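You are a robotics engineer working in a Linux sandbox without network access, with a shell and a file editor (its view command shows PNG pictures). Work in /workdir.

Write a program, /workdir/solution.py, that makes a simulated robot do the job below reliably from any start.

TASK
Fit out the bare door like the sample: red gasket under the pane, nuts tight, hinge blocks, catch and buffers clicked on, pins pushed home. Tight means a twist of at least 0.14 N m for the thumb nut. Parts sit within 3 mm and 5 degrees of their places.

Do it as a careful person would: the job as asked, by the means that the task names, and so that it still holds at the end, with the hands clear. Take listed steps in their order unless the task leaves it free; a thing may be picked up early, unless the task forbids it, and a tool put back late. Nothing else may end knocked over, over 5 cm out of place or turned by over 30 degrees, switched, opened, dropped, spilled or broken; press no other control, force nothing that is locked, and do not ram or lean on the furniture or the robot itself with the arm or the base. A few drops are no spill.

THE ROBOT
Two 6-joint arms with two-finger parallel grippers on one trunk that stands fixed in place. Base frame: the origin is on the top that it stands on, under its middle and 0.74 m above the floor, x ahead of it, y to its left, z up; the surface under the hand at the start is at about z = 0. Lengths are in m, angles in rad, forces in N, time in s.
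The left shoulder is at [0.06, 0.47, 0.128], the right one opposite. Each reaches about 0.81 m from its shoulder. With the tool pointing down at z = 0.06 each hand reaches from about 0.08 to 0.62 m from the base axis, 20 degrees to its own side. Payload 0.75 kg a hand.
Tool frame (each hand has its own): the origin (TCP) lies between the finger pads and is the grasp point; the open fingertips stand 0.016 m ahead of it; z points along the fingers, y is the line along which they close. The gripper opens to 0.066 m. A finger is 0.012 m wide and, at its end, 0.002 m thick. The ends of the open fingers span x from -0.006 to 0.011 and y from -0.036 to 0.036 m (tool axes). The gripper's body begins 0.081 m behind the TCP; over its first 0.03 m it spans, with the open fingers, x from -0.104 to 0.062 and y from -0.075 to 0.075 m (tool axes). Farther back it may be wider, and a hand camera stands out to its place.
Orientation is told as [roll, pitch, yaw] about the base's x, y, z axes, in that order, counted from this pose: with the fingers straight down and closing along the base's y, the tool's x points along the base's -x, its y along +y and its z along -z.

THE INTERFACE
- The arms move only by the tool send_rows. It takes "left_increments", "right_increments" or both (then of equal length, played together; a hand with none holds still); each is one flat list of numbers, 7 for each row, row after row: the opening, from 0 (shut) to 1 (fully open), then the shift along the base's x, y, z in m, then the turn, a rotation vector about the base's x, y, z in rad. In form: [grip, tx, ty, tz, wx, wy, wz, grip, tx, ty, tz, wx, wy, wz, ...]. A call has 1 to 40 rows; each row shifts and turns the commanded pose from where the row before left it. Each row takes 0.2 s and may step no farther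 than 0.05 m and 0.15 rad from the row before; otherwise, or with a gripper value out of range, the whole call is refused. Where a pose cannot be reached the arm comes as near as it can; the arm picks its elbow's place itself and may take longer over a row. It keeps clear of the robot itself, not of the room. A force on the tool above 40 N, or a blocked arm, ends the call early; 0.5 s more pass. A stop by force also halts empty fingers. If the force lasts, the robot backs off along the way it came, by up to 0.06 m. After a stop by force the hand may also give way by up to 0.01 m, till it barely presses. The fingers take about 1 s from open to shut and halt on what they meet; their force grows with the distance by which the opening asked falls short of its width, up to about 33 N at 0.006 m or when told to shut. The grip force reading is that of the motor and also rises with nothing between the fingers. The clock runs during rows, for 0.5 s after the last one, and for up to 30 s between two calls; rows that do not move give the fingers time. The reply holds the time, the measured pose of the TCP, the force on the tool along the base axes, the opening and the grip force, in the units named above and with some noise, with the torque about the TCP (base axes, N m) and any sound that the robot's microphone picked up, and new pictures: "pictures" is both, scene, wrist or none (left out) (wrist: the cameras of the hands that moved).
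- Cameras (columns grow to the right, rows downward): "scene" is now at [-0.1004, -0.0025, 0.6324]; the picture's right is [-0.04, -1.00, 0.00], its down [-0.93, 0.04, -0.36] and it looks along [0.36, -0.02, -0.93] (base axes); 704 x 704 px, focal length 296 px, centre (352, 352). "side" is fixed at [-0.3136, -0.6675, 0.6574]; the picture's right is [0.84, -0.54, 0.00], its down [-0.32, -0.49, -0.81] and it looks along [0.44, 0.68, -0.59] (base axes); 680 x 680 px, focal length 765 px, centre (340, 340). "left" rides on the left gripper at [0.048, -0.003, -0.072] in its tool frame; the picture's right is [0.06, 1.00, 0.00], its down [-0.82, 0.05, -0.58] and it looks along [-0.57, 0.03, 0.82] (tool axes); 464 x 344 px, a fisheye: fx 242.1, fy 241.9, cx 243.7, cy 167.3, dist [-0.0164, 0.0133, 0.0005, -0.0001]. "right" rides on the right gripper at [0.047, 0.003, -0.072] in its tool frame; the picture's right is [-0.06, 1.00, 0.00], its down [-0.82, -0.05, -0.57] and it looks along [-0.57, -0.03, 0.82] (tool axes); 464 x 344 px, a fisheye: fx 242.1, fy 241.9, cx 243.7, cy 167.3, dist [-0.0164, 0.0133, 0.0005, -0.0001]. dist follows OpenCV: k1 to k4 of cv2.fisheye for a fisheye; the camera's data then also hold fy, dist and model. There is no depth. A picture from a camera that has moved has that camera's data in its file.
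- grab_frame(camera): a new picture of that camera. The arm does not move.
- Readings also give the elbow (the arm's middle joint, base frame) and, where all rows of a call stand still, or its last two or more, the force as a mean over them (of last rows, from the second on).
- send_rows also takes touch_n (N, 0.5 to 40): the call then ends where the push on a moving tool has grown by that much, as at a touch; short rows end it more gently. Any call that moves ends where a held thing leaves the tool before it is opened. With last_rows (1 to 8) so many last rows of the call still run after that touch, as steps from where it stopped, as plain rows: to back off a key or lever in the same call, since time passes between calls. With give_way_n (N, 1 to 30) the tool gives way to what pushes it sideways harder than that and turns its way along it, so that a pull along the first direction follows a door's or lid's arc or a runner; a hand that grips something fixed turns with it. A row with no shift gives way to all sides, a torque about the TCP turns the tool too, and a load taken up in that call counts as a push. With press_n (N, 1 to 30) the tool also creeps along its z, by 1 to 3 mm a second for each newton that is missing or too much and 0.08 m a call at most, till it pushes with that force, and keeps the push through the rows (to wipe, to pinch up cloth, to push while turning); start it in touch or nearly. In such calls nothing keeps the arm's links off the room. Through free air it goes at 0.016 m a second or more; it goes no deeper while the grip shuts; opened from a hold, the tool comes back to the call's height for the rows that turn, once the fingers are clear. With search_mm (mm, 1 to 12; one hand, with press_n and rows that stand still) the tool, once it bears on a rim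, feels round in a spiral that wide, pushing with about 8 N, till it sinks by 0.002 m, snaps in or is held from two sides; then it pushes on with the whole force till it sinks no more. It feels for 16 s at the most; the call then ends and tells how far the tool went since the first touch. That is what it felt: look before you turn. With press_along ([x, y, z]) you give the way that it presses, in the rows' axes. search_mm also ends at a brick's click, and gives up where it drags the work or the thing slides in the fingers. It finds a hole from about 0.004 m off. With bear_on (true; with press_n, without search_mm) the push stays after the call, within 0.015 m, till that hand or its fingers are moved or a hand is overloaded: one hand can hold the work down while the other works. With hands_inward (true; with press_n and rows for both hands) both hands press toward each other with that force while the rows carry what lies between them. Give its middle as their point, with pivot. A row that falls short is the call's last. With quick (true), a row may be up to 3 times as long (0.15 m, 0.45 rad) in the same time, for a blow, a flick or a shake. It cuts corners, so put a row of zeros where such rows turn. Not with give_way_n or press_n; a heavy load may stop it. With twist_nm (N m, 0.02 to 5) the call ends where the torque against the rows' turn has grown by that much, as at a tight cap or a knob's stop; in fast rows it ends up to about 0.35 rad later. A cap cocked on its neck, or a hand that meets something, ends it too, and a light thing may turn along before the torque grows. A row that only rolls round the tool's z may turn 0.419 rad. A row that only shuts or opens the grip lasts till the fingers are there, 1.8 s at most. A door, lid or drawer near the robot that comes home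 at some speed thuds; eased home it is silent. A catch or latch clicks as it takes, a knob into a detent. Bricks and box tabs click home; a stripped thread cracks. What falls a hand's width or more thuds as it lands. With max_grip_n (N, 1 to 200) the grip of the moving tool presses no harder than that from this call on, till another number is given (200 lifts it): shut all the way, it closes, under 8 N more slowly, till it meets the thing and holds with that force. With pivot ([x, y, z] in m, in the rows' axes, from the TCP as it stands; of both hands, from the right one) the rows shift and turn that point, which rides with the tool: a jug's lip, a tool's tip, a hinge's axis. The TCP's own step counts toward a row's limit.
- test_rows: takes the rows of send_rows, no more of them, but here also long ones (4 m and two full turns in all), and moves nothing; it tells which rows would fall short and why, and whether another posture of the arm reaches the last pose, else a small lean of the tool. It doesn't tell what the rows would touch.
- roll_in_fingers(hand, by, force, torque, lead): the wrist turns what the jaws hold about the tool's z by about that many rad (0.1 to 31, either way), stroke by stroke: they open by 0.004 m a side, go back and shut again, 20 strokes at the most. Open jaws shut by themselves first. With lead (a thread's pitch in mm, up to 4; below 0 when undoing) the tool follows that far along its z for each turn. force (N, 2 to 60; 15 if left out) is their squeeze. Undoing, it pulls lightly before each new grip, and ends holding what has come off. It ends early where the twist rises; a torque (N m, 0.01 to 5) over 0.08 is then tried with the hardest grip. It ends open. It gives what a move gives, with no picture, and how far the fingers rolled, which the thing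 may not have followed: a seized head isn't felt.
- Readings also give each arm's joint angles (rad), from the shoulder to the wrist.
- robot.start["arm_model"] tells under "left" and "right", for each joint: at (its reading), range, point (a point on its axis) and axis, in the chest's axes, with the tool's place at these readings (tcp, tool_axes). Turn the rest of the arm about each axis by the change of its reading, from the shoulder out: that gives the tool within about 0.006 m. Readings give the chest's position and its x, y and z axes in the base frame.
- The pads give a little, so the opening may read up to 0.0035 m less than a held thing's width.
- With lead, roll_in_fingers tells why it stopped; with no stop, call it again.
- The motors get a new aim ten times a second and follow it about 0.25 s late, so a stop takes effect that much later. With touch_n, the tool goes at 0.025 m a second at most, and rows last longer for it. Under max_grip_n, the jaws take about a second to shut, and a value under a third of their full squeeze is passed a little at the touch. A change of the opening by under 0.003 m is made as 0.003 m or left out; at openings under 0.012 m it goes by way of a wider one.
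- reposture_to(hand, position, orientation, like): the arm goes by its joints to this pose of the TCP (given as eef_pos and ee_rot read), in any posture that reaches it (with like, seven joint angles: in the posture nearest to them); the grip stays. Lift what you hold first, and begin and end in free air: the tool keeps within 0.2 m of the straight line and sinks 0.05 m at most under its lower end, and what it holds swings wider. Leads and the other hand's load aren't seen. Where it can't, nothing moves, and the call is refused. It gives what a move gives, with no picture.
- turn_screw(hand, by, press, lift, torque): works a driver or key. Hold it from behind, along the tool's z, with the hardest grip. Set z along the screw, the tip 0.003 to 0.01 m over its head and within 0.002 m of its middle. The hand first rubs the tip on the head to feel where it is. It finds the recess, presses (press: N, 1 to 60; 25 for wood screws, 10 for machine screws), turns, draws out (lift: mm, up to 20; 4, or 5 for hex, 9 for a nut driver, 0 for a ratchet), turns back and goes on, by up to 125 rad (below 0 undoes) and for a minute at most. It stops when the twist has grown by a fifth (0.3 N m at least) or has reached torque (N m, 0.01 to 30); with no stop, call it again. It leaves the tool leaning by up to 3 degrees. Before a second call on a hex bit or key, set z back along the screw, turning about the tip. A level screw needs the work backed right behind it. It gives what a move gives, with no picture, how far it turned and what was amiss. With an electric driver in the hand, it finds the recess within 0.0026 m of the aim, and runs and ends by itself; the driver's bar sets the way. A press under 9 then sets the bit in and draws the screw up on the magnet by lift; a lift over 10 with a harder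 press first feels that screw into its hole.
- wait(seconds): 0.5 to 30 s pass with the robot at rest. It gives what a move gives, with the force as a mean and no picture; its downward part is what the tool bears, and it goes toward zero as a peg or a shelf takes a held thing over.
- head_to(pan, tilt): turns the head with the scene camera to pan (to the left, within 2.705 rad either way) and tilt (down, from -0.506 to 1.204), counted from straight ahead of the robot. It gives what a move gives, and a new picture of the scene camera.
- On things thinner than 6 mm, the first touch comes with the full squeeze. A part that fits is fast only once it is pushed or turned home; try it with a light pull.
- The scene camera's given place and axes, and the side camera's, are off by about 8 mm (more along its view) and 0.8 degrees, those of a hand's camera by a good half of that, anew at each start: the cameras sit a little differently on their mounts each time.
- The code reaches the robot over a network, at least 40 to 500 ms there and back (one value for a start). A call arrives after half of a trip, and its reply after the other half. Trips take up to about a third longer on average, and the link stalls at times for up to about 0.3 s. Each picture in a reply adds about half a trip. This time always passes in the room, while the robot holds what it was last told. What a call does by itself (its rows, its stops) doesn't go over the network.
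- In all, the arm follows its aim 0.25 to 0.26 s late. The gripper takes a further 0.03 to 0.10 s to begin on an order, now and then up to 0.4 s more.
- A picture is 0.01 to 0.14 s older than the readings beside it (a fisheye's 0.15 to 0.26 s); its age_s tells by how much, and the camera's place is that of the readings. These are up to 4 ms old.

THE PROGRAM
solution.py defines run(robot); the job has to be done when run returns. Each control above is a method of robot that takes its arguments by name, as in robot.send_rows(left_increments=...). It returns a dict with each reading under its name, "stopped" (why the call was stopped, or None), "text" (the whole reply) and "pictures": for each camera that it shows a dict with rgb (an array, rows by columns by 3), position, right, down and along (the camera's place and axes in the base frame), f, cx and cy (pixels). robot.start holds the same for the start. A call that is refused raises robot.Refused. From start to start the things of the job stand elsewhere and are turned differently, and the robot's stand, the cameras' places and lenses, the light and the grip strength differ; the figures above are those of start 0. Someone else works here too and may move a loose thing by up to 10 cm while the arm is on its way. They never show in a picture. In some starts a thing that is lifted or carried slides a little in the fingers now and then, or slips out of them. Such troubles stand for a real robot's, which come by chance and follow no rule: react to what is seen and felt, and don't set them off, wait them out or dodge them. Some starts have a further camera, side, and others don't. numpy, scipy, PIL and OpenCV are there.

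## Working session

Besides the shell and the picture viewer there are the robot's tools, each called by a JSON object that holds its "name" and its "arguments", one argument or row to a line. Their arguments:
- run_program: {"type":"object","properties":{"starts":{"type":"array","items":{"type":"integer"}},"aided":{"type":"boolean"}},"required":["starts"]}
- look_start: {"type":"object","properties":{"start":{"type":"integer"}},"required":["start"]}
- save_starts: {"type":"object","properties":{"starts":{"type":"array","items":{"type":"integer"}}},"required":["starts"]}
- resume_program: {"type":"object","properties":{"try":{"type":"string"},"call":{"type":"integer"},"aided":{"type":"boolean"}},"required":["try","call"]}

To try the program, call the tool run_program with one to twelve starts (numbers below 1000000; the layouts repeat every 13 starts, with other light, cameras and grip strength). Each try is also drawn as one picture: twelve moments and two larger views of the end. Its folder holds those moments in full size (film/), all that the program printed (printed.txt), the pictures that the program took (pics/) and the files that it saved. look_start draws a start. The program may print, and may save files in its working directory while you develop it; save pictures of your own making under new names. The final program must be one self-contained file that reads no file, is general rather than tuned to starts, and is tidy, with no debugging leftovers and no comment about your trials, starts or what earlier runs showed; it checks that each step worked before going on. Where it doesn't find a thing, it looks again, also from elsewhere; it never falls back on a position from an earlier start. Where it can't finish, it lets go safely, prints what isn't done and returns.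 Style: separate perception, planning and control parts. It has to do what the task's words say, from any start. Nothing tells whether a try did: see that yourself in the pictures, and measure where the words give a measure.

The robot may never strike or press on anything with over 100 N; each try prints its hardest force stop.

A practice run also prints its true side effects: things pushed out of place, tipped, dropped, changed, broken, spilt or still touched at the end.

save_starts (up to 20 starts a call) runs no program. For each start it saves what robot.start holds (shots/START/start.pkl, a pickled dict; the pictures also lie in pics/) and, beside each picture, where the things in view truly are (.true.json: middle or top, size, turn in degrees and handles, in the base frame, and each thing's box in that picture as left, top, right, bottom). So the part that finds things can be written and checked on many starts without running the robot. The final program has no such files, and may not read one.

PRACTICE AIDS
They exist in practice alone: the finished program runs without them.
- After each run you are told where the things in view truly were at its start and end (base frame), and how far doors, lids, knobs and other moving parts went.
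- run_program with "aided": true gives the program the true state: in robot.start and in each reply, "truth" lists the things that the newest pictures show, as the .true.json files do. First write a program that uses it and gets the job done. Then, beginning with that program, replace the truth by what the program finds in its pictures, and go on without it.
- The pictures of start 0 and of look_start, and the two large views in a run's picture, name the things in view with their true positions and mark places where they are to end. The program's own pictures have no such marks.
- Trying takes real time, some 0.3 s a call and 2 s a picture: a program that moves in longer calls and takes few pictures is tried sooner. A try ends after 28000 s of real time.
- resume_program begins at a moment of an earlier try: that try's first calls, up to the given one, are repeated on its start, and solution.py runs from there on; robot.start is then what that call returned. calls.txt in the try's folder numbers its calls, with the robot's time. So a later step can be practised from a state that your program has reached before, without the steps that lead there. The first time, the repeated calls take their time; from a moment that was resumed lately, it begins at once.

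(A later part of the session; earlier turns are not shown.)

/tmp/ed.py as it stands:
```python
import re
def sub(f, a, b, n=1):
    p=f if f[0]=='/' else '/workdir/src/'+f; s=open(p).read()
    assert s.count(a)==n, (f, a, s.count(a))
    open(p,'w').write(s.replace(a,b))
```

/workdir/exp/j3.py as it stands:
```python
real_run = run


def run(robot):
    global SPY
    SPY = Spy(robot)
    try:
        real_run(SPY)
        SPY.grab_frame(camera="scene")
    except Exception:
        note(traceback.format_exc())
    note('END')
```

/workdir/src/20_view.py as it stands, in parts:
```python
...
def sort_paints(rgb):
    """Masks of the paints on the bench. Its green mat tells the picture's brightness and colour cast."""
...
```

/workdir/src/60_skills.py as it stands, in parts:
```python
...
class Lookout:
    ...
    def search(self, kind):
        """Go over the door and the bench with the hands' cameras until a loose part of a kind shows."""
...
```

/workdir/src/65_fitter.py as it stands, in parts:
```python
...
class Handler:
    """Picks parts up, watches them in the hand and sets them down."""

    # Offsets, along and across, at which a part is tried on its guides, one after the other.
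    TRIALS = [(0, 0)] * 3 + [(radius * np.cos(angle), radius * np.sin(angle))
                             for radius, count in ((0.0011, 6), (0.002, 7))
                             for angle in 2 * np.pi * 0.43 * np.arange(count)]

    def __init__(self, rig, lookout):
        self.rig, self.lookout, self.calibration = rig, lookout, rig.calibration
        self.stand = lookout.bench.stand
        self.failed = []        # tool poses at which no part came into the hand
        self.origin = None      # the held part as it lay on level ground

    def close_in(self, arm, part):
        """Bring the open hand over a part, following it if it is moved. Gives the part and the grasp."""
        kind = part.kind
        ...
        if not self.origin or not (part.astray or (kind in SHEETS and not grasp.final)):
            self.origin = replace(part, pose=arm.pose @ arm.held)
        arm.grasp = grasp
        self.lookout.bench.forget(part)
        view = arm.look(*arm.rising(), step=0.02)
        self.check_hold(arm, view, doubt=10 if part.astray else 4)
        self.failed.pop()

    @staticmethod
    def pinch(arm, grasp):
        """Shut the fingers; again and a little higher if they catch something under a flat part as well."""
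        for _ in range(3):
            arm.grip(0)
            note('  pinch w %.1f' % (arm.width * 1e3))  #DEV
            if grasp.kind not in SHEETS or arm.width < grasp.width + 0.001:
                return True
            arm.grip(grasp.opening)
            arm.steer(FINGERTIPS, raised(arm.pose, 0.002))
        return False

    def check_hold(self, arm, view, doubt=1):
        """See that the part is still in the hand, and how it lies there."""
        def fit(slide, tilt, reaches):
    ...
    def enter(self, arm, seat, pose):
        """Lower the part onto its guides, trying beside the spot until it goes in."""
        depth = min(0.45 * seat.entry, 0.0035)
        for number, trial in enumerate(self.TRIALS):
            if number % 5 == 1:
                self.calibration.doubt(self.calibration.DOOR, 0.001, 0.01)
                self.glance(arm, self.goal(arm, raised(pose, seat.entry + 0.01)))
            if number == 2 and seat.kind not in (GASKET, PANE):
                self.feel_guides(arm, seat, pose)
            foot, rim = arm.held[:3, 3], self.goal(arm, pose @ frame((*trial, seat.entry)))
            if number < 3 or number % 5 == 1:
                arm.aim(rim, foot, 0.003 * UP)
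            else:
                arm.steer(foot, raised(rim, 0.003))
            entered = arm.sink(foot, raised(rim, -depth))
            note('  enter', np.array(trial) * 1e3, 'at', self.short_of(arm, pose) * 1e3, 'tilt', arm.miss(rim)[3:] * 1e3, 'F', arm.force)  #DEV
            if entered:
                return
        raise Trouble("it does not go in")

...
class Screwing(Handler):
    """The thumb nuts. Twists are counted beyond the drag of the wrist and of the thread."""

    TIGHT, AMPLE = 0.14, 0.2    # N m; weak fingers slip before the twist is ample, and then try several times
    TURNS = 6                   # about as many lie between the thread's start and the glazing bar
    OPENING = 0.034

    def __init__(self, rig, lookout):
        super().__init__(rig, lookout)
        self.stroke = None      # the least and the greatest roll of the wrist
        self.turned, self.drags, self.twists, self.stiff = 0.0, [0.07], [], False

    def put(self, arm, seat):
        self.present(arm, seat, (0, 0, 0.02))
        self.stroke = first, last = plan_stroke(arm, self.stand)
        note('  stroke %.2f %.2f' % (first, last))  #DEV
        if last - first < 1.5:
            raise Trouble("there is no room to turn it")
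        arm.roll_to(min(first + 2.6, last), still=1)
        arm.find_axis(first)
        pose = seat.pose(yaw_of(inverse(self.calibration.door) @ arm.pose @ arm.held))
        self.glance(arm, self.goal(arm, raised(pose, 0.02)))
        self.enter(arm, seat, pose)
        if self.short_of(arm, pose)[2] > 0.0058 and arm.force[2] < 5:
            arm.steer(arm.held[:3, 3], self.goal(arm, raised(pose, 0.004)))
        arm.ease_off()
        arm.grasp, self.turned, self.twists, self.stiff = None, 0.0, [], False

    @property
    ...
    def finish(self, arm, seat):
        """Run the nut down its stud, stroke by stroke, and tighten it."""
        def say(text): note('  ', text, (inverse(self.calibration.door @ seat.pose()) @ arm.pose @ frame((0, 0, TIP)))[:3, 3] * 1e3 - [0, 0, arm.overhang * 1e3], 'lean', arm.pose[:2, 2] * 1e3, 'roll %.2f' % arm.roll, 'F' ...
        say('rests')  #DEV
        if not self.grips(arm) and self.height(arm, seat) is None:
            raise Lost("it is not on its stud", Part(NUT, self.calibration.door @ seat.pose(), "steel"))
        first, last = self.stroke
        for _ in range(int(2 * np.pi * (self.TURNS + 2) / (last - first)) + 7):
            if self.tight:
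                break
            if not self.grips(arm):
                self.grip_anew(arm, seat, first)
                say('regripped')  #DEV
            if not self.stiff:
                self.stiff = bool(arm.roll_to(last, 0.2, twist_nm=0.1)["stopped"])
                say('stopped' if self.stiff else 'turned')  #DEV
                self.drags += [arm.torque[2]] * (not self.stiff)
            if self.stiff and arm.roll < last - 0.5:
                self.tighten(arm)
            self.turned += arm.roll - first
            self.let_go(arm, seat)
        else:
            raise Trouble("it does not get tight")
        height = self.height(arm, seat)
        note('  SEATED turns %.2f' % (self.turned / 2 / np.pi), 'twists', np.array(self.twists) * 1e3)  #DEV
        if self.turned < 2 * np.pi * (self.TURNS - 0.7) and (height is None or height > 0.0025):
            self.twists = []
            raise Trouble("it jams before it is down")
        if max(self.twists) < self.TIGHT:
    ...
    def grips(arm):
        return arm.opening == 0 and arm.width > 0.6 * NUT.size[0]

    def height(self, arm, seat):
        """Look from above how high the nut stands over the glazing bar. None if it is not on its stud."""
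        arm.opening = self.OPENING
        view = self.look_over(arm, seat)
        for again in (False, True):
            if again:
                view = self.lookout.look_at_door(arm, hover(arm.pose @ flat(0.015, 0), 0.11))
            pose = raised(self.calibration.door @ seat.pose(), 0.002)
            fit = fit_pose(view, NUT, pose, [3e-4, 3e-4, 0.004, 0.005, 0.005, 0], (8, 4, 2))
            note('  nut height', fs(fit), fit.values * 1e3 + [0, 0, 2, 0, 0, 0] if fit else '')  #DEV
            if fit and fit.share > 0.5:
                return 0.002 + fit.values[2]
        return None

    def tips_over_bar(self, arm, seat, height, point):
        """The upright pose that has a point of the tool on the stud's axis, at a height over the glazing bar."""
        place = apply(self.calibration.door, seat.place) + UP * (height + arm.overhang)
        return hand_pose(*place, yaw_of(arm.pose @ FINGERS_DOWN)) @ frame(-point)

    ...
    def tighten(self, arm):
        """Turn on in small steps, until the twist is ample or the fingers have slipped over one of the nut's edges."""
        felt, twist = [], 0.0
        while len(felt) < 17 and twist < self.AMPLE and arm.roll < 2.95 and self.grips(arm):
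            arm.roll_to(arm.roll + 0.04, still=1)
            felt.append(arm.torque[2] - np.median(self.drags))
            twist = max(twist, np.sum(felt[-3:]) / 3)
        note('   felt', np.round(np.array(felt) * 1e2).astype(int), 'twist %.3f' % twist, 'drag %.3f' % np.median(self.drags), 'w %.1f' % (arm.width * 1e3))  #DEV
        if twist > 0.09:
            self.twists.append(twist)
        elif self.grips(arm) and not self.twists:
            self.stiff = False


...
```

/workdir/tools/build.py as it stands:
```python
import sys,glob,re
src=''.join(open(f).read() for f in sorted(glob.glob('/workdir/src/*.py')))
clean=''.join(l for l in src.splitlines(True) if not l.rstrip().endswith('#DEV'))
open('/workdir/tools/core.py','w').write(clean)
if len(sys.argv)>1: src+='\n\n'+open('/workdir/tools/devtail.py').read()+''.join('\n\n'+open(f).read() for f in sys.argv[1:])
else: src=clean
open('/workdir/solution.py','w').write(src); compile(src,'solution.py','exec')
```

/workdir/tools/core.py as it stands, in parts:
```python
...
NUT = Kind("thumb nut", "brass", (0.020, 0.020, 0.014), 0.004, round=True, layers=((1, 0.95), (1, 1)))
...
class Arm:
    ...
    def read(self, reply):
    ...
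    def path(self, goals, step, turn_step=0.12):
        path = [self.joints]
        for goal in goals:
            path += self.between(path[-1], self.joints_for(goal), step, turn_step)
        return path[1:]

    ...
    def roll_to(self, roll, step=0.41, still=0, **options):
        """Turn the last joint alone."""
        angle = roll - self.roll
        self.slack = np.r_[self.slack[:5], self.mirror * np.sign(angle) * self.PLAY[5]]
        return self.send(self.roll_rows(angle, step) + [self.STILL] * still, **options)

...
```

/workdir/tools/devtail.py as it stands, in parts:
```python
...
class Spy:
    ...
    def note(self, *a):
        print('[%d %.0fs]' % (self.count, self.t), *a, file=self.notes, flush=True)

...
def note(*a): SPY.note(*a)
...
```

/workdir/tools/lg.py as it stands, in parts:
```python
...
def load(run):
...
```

```bash
cd /workdir && cat > /tmp/e3.py <<'EOF'
exec(open('/tmp/ed.py').read())
f='65_fitter.py'
sub(f, '''                             for angle in 2 * np.pi * 0.43 * np.arange(count)]
''', '''                             for angle in 2 * np.pi * 0.43 * np.arange(count)]
    DEPTH = 0.0035      # a part that gets so far below the top of its guides has gone in
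''')
sub(f, "depth = min(0.45 * seat.entry, 0.0035)", "depth = min(0.45 * seat.entry, self.DEPTH)")
sub(f, '''    OPENING = 0.034
''', '''    OPENING, DEPTH = 0.034, 0.0054
''')
sub(f, '''        self.turned, self.drags, self.twists, self.stiff = 0.0, [0.07], [], False
''', '''        self.turned, self.drags, self.twists, self.stiff = 0.0, [0.07], [], False
        self.lift = 0.0         # how much higher the fingers are held, since they have met the glazing bar
''')
sub(f, '''            if not self.stiff:
                self.stiff = bool(arm.roll_to(last, 0.2, twist_nm=0.1)["stopped"])
                say('stopped' if self.stiff else 'turned')  #DEV
                self.drags += [arm.torque[2]] * (not self.stiff)
            if self.stiff and arm.roll < last - 0.5:
                self.tighten(arm)
            self.turned += arm.roll - first
''', '''            if not (self.stiff or self.grips_bar(arm)):
                self.stiff = bool(arm.roll_to(last, 0.2, twist_nm=0.1)["stopped"])
                say('stopped' if self.stiff else 'turned')  #DEV
                self.drags += [arm.torque[2]] * (not self.stiff)
            twist = self.tighten(arm) if self.stiff and arm.roll < last - 0.5 else None
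            self.turned += arm.roll - first
            self.judge(arm, twist)
''')
sub(f, "(self.TURNS + 2) / (last - first)) + 7):", "(self.TURNS + 2) / (last - first)) + 9):")
sub(f, '''    def height(self, arm, seat):
''', '''    @staticmethod
    def grips_bar(arm):
        """Whether the fingers stand wider than they do round the nut alone."""
        return arm.width > NUT.size[0] - 0.0004

    def height(self, arm, seat):
''')
sub(f, "UP * (height + arm.overhang)\n", "UP * (height + self.lift + arm.overhang)\n")
sub(f, '''        felt, twist = [], 0.0
        while len(felt) < 17 and twist < self.AMPLE and arm.roll < 2.95 and self.grips(arm):
''', '''        felt, twist = [], 0.0
        while len(felt) < 17 and twist < self.AMPLE and arm.roll < 2.95 and self.grips(arm) and not self.grips_bar(arm):
''')
sub(f, '''        if twist > 0.09:
            self.twists.append(twist)
        elif self.grips(arm) and not self.twists:
            self.stiff = False
''', '''        return twist

    def judge(self, arm, twist):
        """Count a twist as the nut's, unless the fingers have met the glazing bar; so they have if it comes early."""
        hard, early = twist is not None and twist > 0.09, self.turned < 2 * np.pi * (self.TURNS - 0.15)
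        if self.grips_bar(arm) or (hard and early and self.lift < self.MOST_LIFT):
            self.stiff, self.lift = bool(self.twists), min(self.lift + 0.003, self.MOST_LIFT)
            note('  LIFT %.0f' % (self.lift * 1e3))  #DEV
        elif hard:
            self.twists.append(twist)
        elif twist is not None and self.grips(arm) and not self.twists:
            self.stiff = False
''')
sub(f, '''    OPENING, DEPTH = 0.034, 0.0054
''', '''    OPENING, DEPTH, MOST_LIFT = 0.034, 0.0054, 0.005
''')
EOF
python3 /tmp/e3.py && python3 tools/build.py && ./py tools/lint.py; cat tools/lg.py | head -60
```

```text
unused: ['run']
long lines: [622, 1041, 1265, 1465, 1662]
import sys,pickle,glob,os; sys.path.insert(0,'/workdir/tools')
from core import *
np.set_printoptions(precision=1,suppress=True,linewidth=220,floatmode='fixed',sign=' ')
def load(run):
    L=[]; f=open(f'/workdir/runs/{run}/log.pkl','rb')
    while True:
        try: L.append(pickle.load(f))
        except (EOFError,pickle.UnpicklingError): break
    files=sorted(glob.glob(f'/workdir/runs/{run}/pics/*.png'),key=lambda p:int(os.path.basename(p).split('_')[0]))
    by={}
    for p in files: by.setdefault(os.path.basename(p)[:-4].split('_')[1],[]).append(p)
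    cnt={}
    for e in L:
        for k,v in e['r']['pictures'].items():
            i=cnt.get(k,0); cnt[k]=i+1
            v['file']=by[k][i] if i<len(by.get(k,[])) else None
    return L
def pic(e,cam):
    v=dict(e['r']['pictures'][cam]); v['rgb']=cv2.imread(v['file'])[...,::-1]; return v
def start_of(L):
    r=dict(L[0]['r']); r['pictures']={k:pic(L[0],k) for k in r['pictures']}; return r
def joints_of(ch,r,h): return ch.solve(read_pose(r,h),np.array(r[h+'_joint angles'])[Chain.MOVING])
def calib_at(L,i,st=None):
    """calibration as it was before call i+1 (after learning from picture i)"""
    C=Calibration(st or start_of(L)); p=L[min(i+1,len(L)-1)]['pre']; C.state=p['state'].copy(); C.covariance=p['cov'].copy(); C.window_open=p['window']; return C
```

```bash
cd /workdir && cat > /tmp/e4.py <<'EOF'
exec(open('/tmp/ed.py').read())
f='65_fitter.py'
sub(f, '''    @staticmethod
    def grips_bar(arm):
        """Whether the fingers stand wider than they do round the nut alone."""
        return arm.width > NUT.size[0] - 0.0004
''', '''    def grips_bar(self, arm):
        return arm.width > self.width + 0.001
''')
sub(f, '''        self.lift = 0.0         # how much higher the fingers are held, since they have met the glazing bar
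''', '''        self.width = None       # how wide the fingers stand round the nut alone
        self.lift = 0.0         # how much higher they are held since they have met the glazing bar
''')
sub(f, '''        arm.grasp, self.turned, self.twists, self.stiff = None, 0.0, [], False
''', '''        arm.grasp, self.width, self.turned, self.twists, self.stiff = None, arm.width, 0.0, [], False
''')
sub(f, '''        while len(felt) < 17 and twist < self.AMPLE and arm.roll < 2.95 and self.grips(arm) and not self.grips_bar(arm):
''', '''        while len(felt) < 17 and twist < self.AMPLE and arm.roll < 2.95 and self.grips(arm):
''')
EOF
python3 /tmp/e4.py && python3 tools/build.py && ./py tools/lint.py; grep -h "rests" runs/02[68]_start1*/notes.txt | grep -o "w [0-9.]*" | sort | uniq -c
cat > /tmp/blue.py <<'EOF'
import sys; sys.path.insert(0,'/workdir/tools')
from lg import *
import random
random.seed(3)
def tile(p):
    rgb=cv2.imread(p)[...,::-1].astype(np.float32)
    m=sort_paints(rgb)['blue']
    out=rgb.copy(); e=cv2.morphologyEx(m,cv2.MORPH_GRADIENT,np.ones((2,2),np.uint8))>0
    out[e]=(255,0,255)
    return out[...,::-1].astype(np.uint8)
L=load('028_start119')
ps=[L[i]['r']['pictures'][k]['file'] for i in (102,106,110) for k in L[i]['r']['pictures']]
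for s in (112,113,115,116,117,120,121,122,123):
    fs=[f for f in glob.glob(f'/workdir/runs/028_start{s}/pics/*.png') if 'scene' not in f and 'side' not in f]
    ps.append(random.choice(fs))
T=[tile(p) for p in ps[:12]]
cv2.imwrite('/workdir/view/a.png',np.vstack([np.hstack(T[i:i+4]) for i in range(0,12,4)]))
EOF
./py /tmp/blue.py
```

```text
unused: ['run']
long lines: [622, 1041, 1265, 1465, 1662]
      1 w 0.0
      1 w 13.1
      1 w 14.0
      3 w 14.1
      1 w 14.3
      1 w 18.1
      4 w 18.2
      4 w 18.3
     10 w 18.4
     17 w 18.5
     25 w 18.6
     13 w 18.7
      5 w 18.8
     12 w 18.9
      2 w 19.0
```

View /workdir/view/a.png

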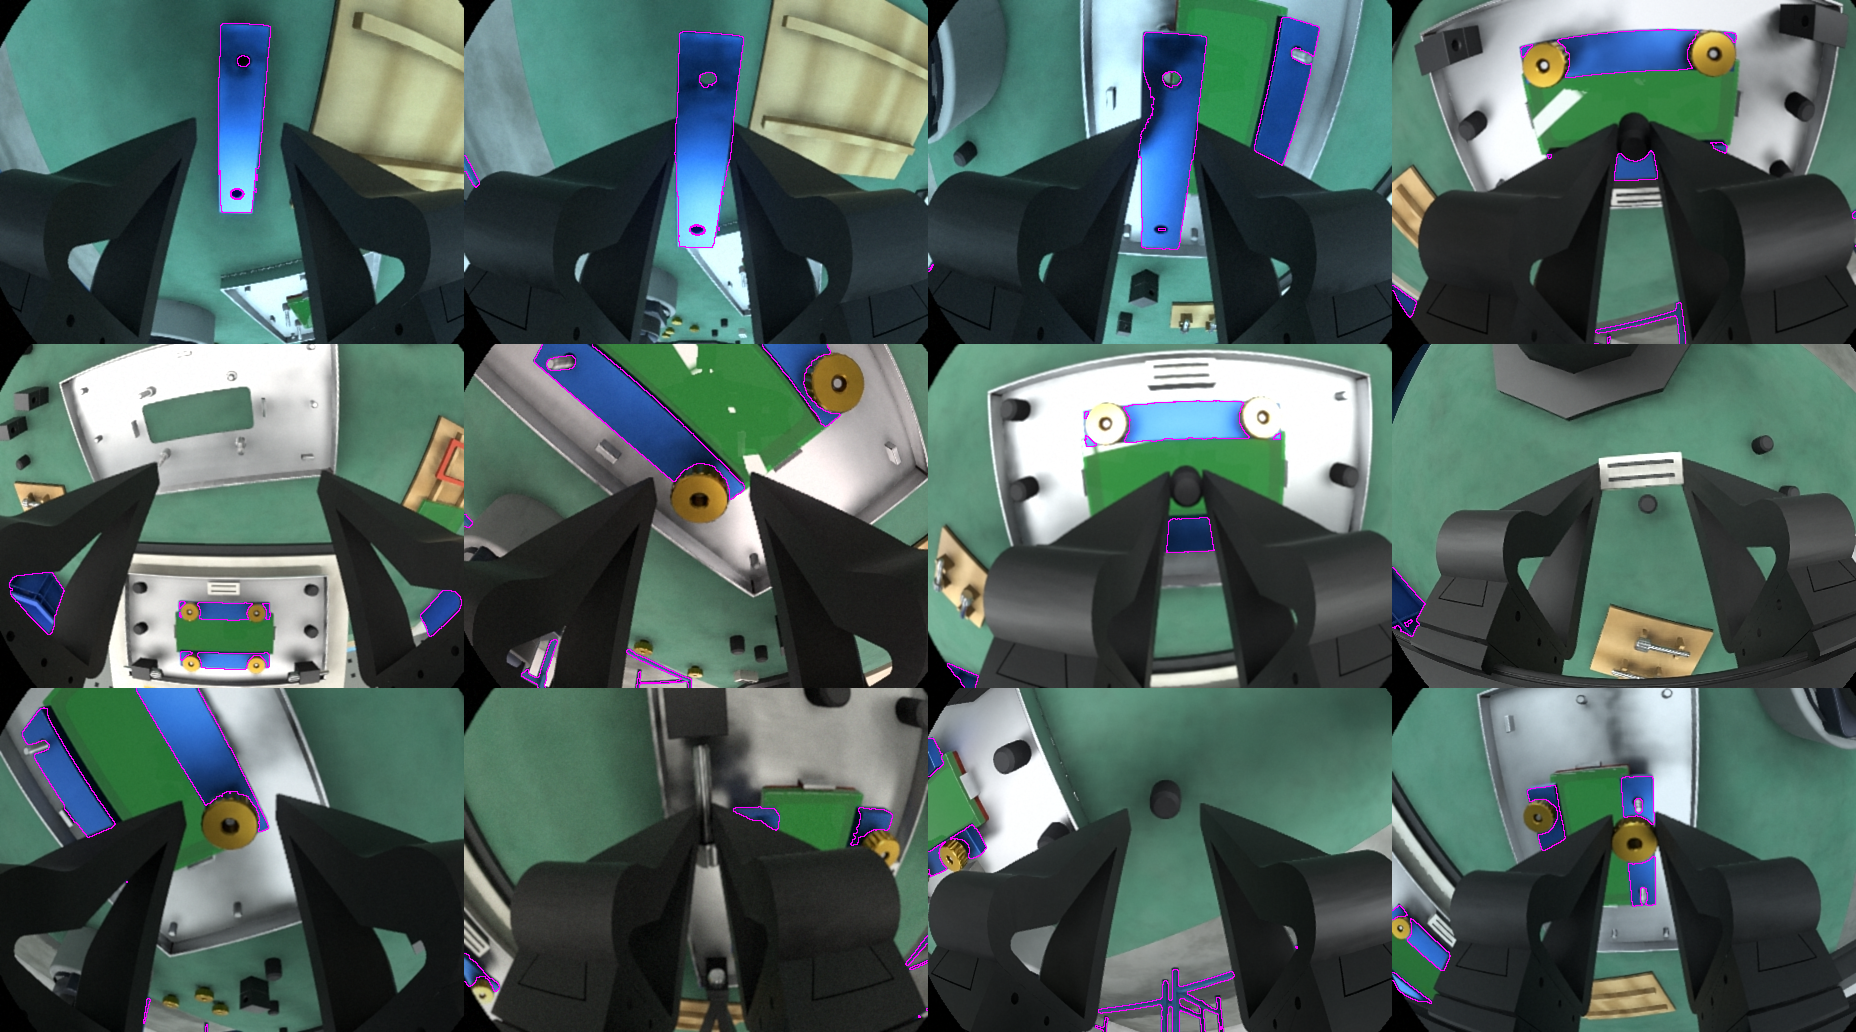

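```bash
cd /workdir && cat > /tmp/wd.py <<'EOF'
import re,glob,sys
import numpy as np
D=[]
for f in sorted(glob.glob('runs/02[68]_start1*/notes.txt')):
    w0=None; new=False
    for l in open(f):
        if re.search(r'\]\s+stroke',l): new=True
        m=re.search(r'\]\s+(rests|turned|regripped|stopped|felt) \[.* w (\S+)',l)
        if m:
            w=float(m.group(2))
            if m.group(1)=='rests' and new: w0=w; new=False
            elif w0 and w-w0>0.55: print(f[5:17],w0,m.group(1),w)
EOF
./py /tmp/wd.py
```

```text
026_start101 13.1 rests 14.3
026_start102 18.2 regripped 18.9
026_start102 18.2 regripped 18.9
026_start102 18.2 turned 18.9
026_start102 18.2 regripped 18.9
026_start102 18.2 turned 18.9
026_start102 18.2 regripped 18.9
026_start102 18.2 turned 18.9
026_start102 18.2 regripped 18.9
026_start102 18.2 turned 18.9
026_start102 18.2 regripped 18.9
026_start103 18.2 regripped 18.8
026_start103 18.2 regripped 18.8
026_start103 18.2 regripped 18.8
026_start105 18.6 regripped 19.2
026_start105 18.6 regripped 22.1
026_start105 18.6 felt 22.4
026_start105 18.6 regripped 20.2
026_start105 18.6 felt 20.8
028_start113 18.3 regripped 18.9
028_start113 18.3 regripped 18.9
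028_start113 18.3 turned 18.9
028_start113 18.3 regripped 18.9
028_start113 18.3 stopped 18.9
028_start118 18.6 regripped 22.3
028_start118 18.6 felt 23.5
028_start118 18.6 regripped 20.3
028_start118 18.6 felt 20.9
028_start120 18.3 regripped 18.9
028_start120 18.3 regripped 18.9
028_start120 18.3 turned 18.9
028_start120 18.3 regripped 18.9
028_start121 18.1 regripped 18.9
028_start121 18.1 regripped 18.9
028_start121 18.1 stopped 18.9
028_start123 18.4 stopped 19.1
```

```bash
cd /workdir && cat > /tmp/e5.py <<'EOF'
exec(open('/tmp/ed.py').read())
f='65_fitter.py'
sub(f, '''    def grips_bar(self, arm):
        return arm.width > self.width + 0.001
''', '''    @staticmethod
    def grips_bar(arm):
        """Whether the fingers stand wider than they do round the nut alone, which dents their pads."""
        return arm.width > NUT.size[0] - 0.0003
''')
sub(f, '''        self.width = None       # how wide the fingers stand round the nut alone
        self.lift = 0.0         # how much higher they are held since they have met the glazing bar
''', '''        self.lift = 0.0         # how much higher the fingers are held since they have met the glazing bar
''')
sub(f, '''        arm.grasp, self.width, self.turned, self.twists, self.stiff = None, arm.width, 0.0, [], False
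''', '''        arm.grasp, self.turned, self.twists, self.stiff = None, 0.0, [], False
''')
EOF
python3 /tmp/e5.py && cat exp/k3.py && sed 's/^.*SEATS\[i\].*$/&/' exp/k3.py >/dev/null
```

```text
real_run = run


def run(robot):
    global SPY
    SPY = Spy(robot)
    try:
        rig = Rig(SPY); SPY.rig = rig
        job = Job(rig)
        for i in (0, 1, 2, 3, 8, 9, 15, 16):
            job.fit(SEATS[i])
        for arm in rig.arms: arm.park()
        SPY.grab_frame(camera="scene")
    except Exception:
        note(traceback.format_exc())
    note('END')
```

```bash
cd /workdir && sed 's/(0, 1, 2, 3, 8, 9, 15, 16)/(0, 1, 2, 3, 8, 9, 10, 15, 16)/' exp/k3.py > exp/k6.py && python3 tools/build.py exp/k6.py
```

```text
(no output)
```

{"name": "run_program", "arguments": {
  "starts": [117,120,119]
}}

```text
start 117: the program ran to its end; ended at 590 s after 363 calls; force stops 0; side effects: none; picture: runs/029_start117/film.png
truly, at the start (base frame, m): bare housing door middle [0.207, -0.029, 0.016], turned -96.0 degrees; window gasket middle [0.308, 0.232, 0.018], turned -62.0 degrees; laser window pane middle [0.382, 0.272, 0.019], turned -62.0 degrees; glazing bar middle [0.019, 0.29, 0.004], turned -99.0 degrees; glazing bar middle [0.138, 0.234, 0.004], turned -97.0 degrees; hinge pin middle [0.297, -0.264, 0.02], turned 106.0 degrees; hinge pin middle [0.339, -0.267, 0.02], turned 94.0 degrees; thumb nut middle [-0.011, -0.111, 0.007], turned -58.0 degrees; thumb nut middle [0.054, -0.254, 0.007], turned -83.0 degrees; thumb nut middle [0.057, -0.203, 0.007], turned -127.0 degrees; thumb nut middle [-0.004, -0.26, 0.007], turned -123.0 degrees; hinge block middle [0.061, -0.106, 0.016], turned -89.0 degrees; hinge block middle [0.161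, -0.287, 0.016], turned -116.0 degrees; magnetic catch middle [0.141, -0.368, 0.009], turned -59.0 degrees; rubber buffer middle [0.126, -0.227, 0.009], turned -89.0 degrees; rubber buffer middle [0.102, -0.271, 0.009], turned -64.0 degrees
truly, at the end (base frame, m): bare housing door middle [0.199, -0.027, 0.016], turned -95.0 degrees; window gasket middle [0.199, -0.027, 0.004], turned -95.0 degrees; laser window pane middle [0.199, -0.027, 0.009], turned -95.0 degrees; glazing bar middle [0.169, -0.025, 0.016], turned -95.0 degrees; glazing bar middle [0.23, -0.03, 0.016], turned -95.0 degrees; hinge pin middle [0.26, 0.067, 0.026], turned 175.0 degrees; hinge pin middle [0.242, -0.13, 0.026], turned -5.0 degrees; thumb nut middle [-0.011, -0.111, 0.007], turned -58.0 degrees; thumb nut middle [0.054, -0.254, 0.007], turned -83.0 degrees; thumb nut middle [0.057, -0.203, 0.007], turned -127.0 degrees; thumb nut middle [-0.004, -0.26, 0.007], turned -123.0 degrees; hinge block middle [0.242, -0.129, 0.018], turned -95.0 degrees; hinge block middle [0.26, 0.066, 0.018], turned -95.0 degrees; magnetic catch middle [0.143, -0.022, 0.011], turned 85.0 degrees; rubber buffer middle [0.126, -0.227, 0.009], turned -89.0 degrees; rubber buffer middle [0.102, -0.271, 0.009], turned -64.0 degrees

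start 120: the program ran to its end; ended at 796 s after 409 calls; force stops 0; side effects: none; picture: runs/029_start120/film.png
truly, at the start (base frame, m): bare housing door middle [0.185, 0.094, 0.016], turned -100.0 degrees; window gasket middle [0.264, 0.327, 0.018], turned -85.0 degrees; laser window pane middle [0.347, 0.334, 0.019], turned -85.0 degrees; glazing bar middle [0.012, 0.209, 0.004], turned -78.0 degrees; glazing bar middle [0.094, 0.311, 0.004], turned -113.0 degrees; hinge pin middle [0.355, -0.178, 0.02], turned 89.0 degrees; hinge pin middle [0.394, -0.192, 0.02], turned 77.0 degrees; thumb nut middle [-0.01, -0.096, 0.007], turned -108.0 degrees; thumb nut middle [0.047, -0.098, 0.007], turned -75.0 degrees; thumb nut middle [0.028, -0.145, 0.007], turned -57.0 degrees; thumb nut middle [0.059, -0.224, 0.007], turned -106.0 degrees; hinge block middle [0.261, -0.12, 0.016], turned -86.0 degrees; hinge block middle [0.102, -0.114, 0.016], turned -78.0 degrees; magnetic catch middle [0.153, -0.221, 0.009], turned -93.0 degrees; rubber buffer middle [0.139, -0.09, 0.009], turned -57.0 degrees; rubber buffer middle [0.082, -0.181, 0.009], turned -92.0 degrees
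truly, at the end (base frame, m): bare housing door middle [0.181, 0.094, 0.016], turned -100.0 degrees; window gasket middle [0.181, 0.094, 0.004], turned -100.0 degrees; laser window pane middle [0.181, 0.094, 0.009], turned -100.0 degrees; glazing bar middle [0.15, 0.099, 0.016], turned -100.0 degrees; glazing bar middle [0.212, 0.089, 0.016], turned -100.0 degrees; hinge pin middle [0.25, 0.182, 0.026], turned 170.0 degrees; hinge pin middle [0.215, -0.012, 0.026], turned 169.0 degrees; thumb nut middle [-0.01, -0.096, 0.007], turned -108.0 degrees; thumb nut middle [0.047, -0.098, 0.007], turned -75.0 degrees; thumb nut middle [0.028, -0.145, 0.007], turned -57.0 degrees; thumb nut middle [0.059, -0.224, 0.007], turned -106.0 degrees; hinge block middle [0.215, -0.012, 0.018], turned -100.0 degrees; hinge block middle [0.249, 0.181, 0.018], turned 80.0 degrees; magnetic catch middle [0.125, 0.104, 0.011], turned -100.0 degrees; rubber buffer middle [0.139, -0.09, 0.009], turned -57.0 degrees; rubber buffer middle [0.082, -0.181, 0.009], turned -92.0 degrees

start 119: the program ran to its end; ended at 566 s after 319 calls; force stops 0; side effects: none; picture: runs/029_start119/film.png
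truly, at the start (base frame, m): bare housing door middle [0.177, 0.019, 0.016], turned -71.0 degrees; window gasket middle [0.174, 0.273, 0.018], turned -97.0 degrees; laser window pane middle [0.257, 0.262, 0.019], turned -97.0 degrees; glazing bar middle [0.005, 0.163, 0.004], turned -100.0 degrees; glazing bar middle [0.092, 0.256, 0.004], turned -95.0 degrees; hinge pin middle [0.291, -0.256, 0.02], turned 118.0 degrees; hinge pin middle [0.332, -0.25, 0.02], turned 106.0 degrees; thumb nut middle [0.03, -0.164, 0.007], turned -88.0 degrees; thumb nut middle [0.003, -0.247, 0.007], turned -105.0 degrees; thumb nut middle [0.06, -0.219, 0.007], turned -75.0 degrees; thumb nut middle [-0.013, -0.293, 0.007], turned -64.0 degrees; hinge block middle [0.202, -0.168, 0.016], turned -113.0 degrees; hinge block middle [0.216, -0.302, 0.016], turned -86.0 degrees; magnetic catch middle [0.169, -0.273, 0.009], turned -75.0 degrees; rubber buffer middle [0.018, -0.079, 0.009], turned -99.0 degrees; rubber buffer middle [0.122, -0.178, 0.009], turned -109.0 degrees
truly, at the end (base frame, m): bare housing door middle [0.173, 0.019, 0.016], turned -73.0 degrees; window gasket middle [0.173, 0.019, 0.004], turned -73.0 degrees; laser window pane middle [0.172, 0.019, 0.009], turned -73.0 degrees; glazing bar middle [0.202, 0.028, 0.016], turned -72.0 degrees; glazing bar middle [0.143, 0.01, 0.016], turned -73.0 degrees; hinge pin middle [0.252, -0.06, 0.026], turned -162.0 degrees; hinge pin middle [0.193, 0.129, 0.026], turned -163.0 degrees; thumb nut middle [0.03, -0.164, 0.007], turned -88.0 degrees; thumb nut middle [0.003, -0.247, 0.007], turned -105.0 degrees; thumb nut middle [0.06, -0.219, 0.007], turned -75.0 degrees; thumb nut middle [-0.013, -0.293, 0.007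], turned -64.0 degrees; hinge block middle [0.193, 0.128, 0.018], turned -73.0 degrees; hinge block middle [0.252, -0.059, 0.018], turned -73.0 degrees; magnetic catch middle [0.118, 0.002, 0.011], turned 107.0 degrees; rubber buffer middle [0.018, -0.079, 0.009], turned -99.0 degrees; rubber buffer middle [0.122, -0.178, 0.009], turned -109.0 degrees
```

```bash
cd /workdir; for s in 117 120 119; do echo == $s; grep -h "TAKE\|PLACE\|TROUBLE\|grasp turn\|Traceback\|STOP" runs/029_start$s/notes.txt | cut -c1-110 | tail -n +14; done
```

```text
== 117
[136 231s] TAKE right hinge block [ 158.5 -290.5    0.0]
[139 235s]   grasp turn 0 lean 0.0 at 0 0 crowd 0.00 1
[145 242s] PLACE right hinge block at (0, 0) mm on the door
[155 262s] TAKE left hinge block [206.4 -32.0  12.0]
[158 267s]   grasp turn 0 lean 0.0 at 0 0 crowd 0.00 1
[164 274s] PLACE left hinge block at (-98, 52) mm on the door
[179 300s] TAKE right hinge block [  60.5 -108.0    0.0]
[182 305s]   grasp turn 0 lean 0.0 at 0 0 crowd 0.00 1
[188 312s] PLACE right hinge block at (98, 52) mm on the door
[198 329s] TAKE right catch [ 139.4 -370.8    0.0]
[213 333s]   grasp turn 180 lean 0.6 at 0 0 crowd 0.00 1
[226 345s] PLACE right catch at (15, 0) mm on the door
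[238 362s] TAKE right catch [203.4 -44.6  12.0]
[243 365s]   grasp turn 180 lean 0.0 at 0 0 crowd 0.00 1
[249 371s] PLACE right catch at (0, -57) mm on the door
[258 384s] TAKE right hinge pin [ 316.6 -269.8   14.0]
[261 388s]   grasp turn 0 lean 0.0 at 0 0 crowd 0.00 1
[268 403s] PLACE right hinge pin at (0, 0) mm on the door
[278 422s] TAKE left hinge pin [207.9 -47.0  12.0]
[281 428s]   grasp turn 0 lean 0.0 at 0 0 crowd 0.18 1
[287 435s] PLACE left hinge pin at (-80, 52) mm on the door
[319 501s] TAKE right hinge pin [ 316.6 -269.8   14.0]
[322 508s]   grasp turn 0 lean 0.0 at 0 0 crowd 0.01 1
[328 517s] PLACE right hinge pin at (80, 52) mm on the door
== 120
[124 262s]   grasp turn 0 lean 0.0 at 0 0 crowd 0.00 1
[130 272s] PLACE right hinge block at (40, 0) mm on the door
[140 296s] TAKE left hinge block [ 175.2   55.7   12.0]
[143 302s]   grasp turn 180 lean 0.0 at 0 0 crowd 0.05 1
[149 311s] PLACE left hinge block at (-98, 52) mm on the door
[164 341s] TAKE right hinge block [ 260.0 -117.0    0.0]
[167 347s]   grasp turn 0 lean 0.0 at 0 0 crowd 0.00 1
[173 356s] PLACE right hinge block at (98, 52) mm on the door
[184 379s] TAKE right catch [ 153.5 -218.5    0.0]
[187 383s]   grasp turn 180 lean 0.0 at 0 0 crowd 0.00 1
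[193 393s] PLACE right catch at (30, 0) mm on the door
[203 416s] TAKE left catch [ 176.8   62.8   12.0]
[206 422s]   grasp turn 180 lean 0.0 at 0 0 crowd 0.08 1
[212 430s] PLACE left catch at (0, -57) mm on the door
[227 460s] TAKE right hinge pin [ 369.8 -178.5   14.0]
[231 465s]   grasp turn 0 lean 0.3 at 0 0 crowd 0.00 1
[239 478s] PLACE right hinge pin at (28, 0) mm on the door
[253 506s] TAKE left hinge pin [ 178.5   53.9   12.0]
[256 512s]   grasp turn 0 lean 0.0 at 0 0 crowd 0.22 1
[262 520s] PLACE left hinge pin at (-80, 52) mm on the door
[296 605s] TAKE right hinge pin [ 369.8 -178.5   14.0]
[303 614s]   grasp turn 180 lean 0.0 at 0 0 crowd 0.04 1
[309 626s] PLACE right hinge pin at (28, 0) mm on the door
[320 652s] TAKE right hinge pin [ 180.7   56.7   12.0]
[330 656s]   grasp turn 180 lean -0.3 at 0 0 crowd 0.14 1
[345 673s] PLACE right hinge pin at (28, 0) mm on the door
[358 692s] TAKE right hinge pin [ 181.2   57.0   12.0]
[364 694s]   grasp turn 0 lean 0.0 at 0 0 crowd 0.13 1
[376 717s] PLACE right hinge pin at (80, 52) mm on the door
== 119
[123 205s] TAKE right hinge block [ 206.8 -170.9    0.0]
[126 209s]   grasp turn 0 lean 0.0 at 0 0 crowd 0.00 1
[138 222s] PLACE right hinge block at (0, 0) mm on the door
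[148 240s] TAKE left hinge block [ 186.4   14.8   12.0]
[151 247s]   grasp turn 180 lean 0.0 at 0 0 crowd 0.00 1
[158 255s] PLACE left hinge block at (-98, 52) mm on the door
[169 276s] TAKE right hinge block [ 220.6 -304.2    0.0]
[172 281s]   grasp turn 0 lean 0.0 at 0 0 crowd 0.00 1
[178 288s] PLACE right hinge block at (98, 52) mm on the door
[189 308s] TAKE right catch [ 175.0 -274.7    0.0]
[192 312s]   grasp turn 0 lean 0.0 at 0 0 crowd 0.00 1
[198 320s] PLACE right catch at (0, -57) mm on the door
[207 337s] TAKE right hinge pin [ 314.3 -255.2   14.0]
[210 343s]   grasp turn 0 lean 0.0 at 0 0 crowd 0.02 1
[216 352s] PLACE right hinge pin at (0, 0) mm on the door
[227 374s] TAKE left hinge pin [ 190.8    1.4   12.0]
[230 380s]   grasp turn 0 lean 0.0 at 0 0 crowd 0.19 1
[236 387s] PLACE left hinge pin at (-80, 52) mm on the door
[273 464s] TAKE right hinge pin [ 314.3 -255.2   14.0]
[276 471s]   grasp turn 0 lean 0.0 at 0 0 crowd 0.01 1
[282 486s] PLACE right hinge pin at (80, 52) mm on the door
```

```bash
cd /workdir && python3 tools/build.py && python3 tools/build.py exp/j3.py && rm -rf old/src_030 && cp -r src old/src_030
```

```text
(no output)
```

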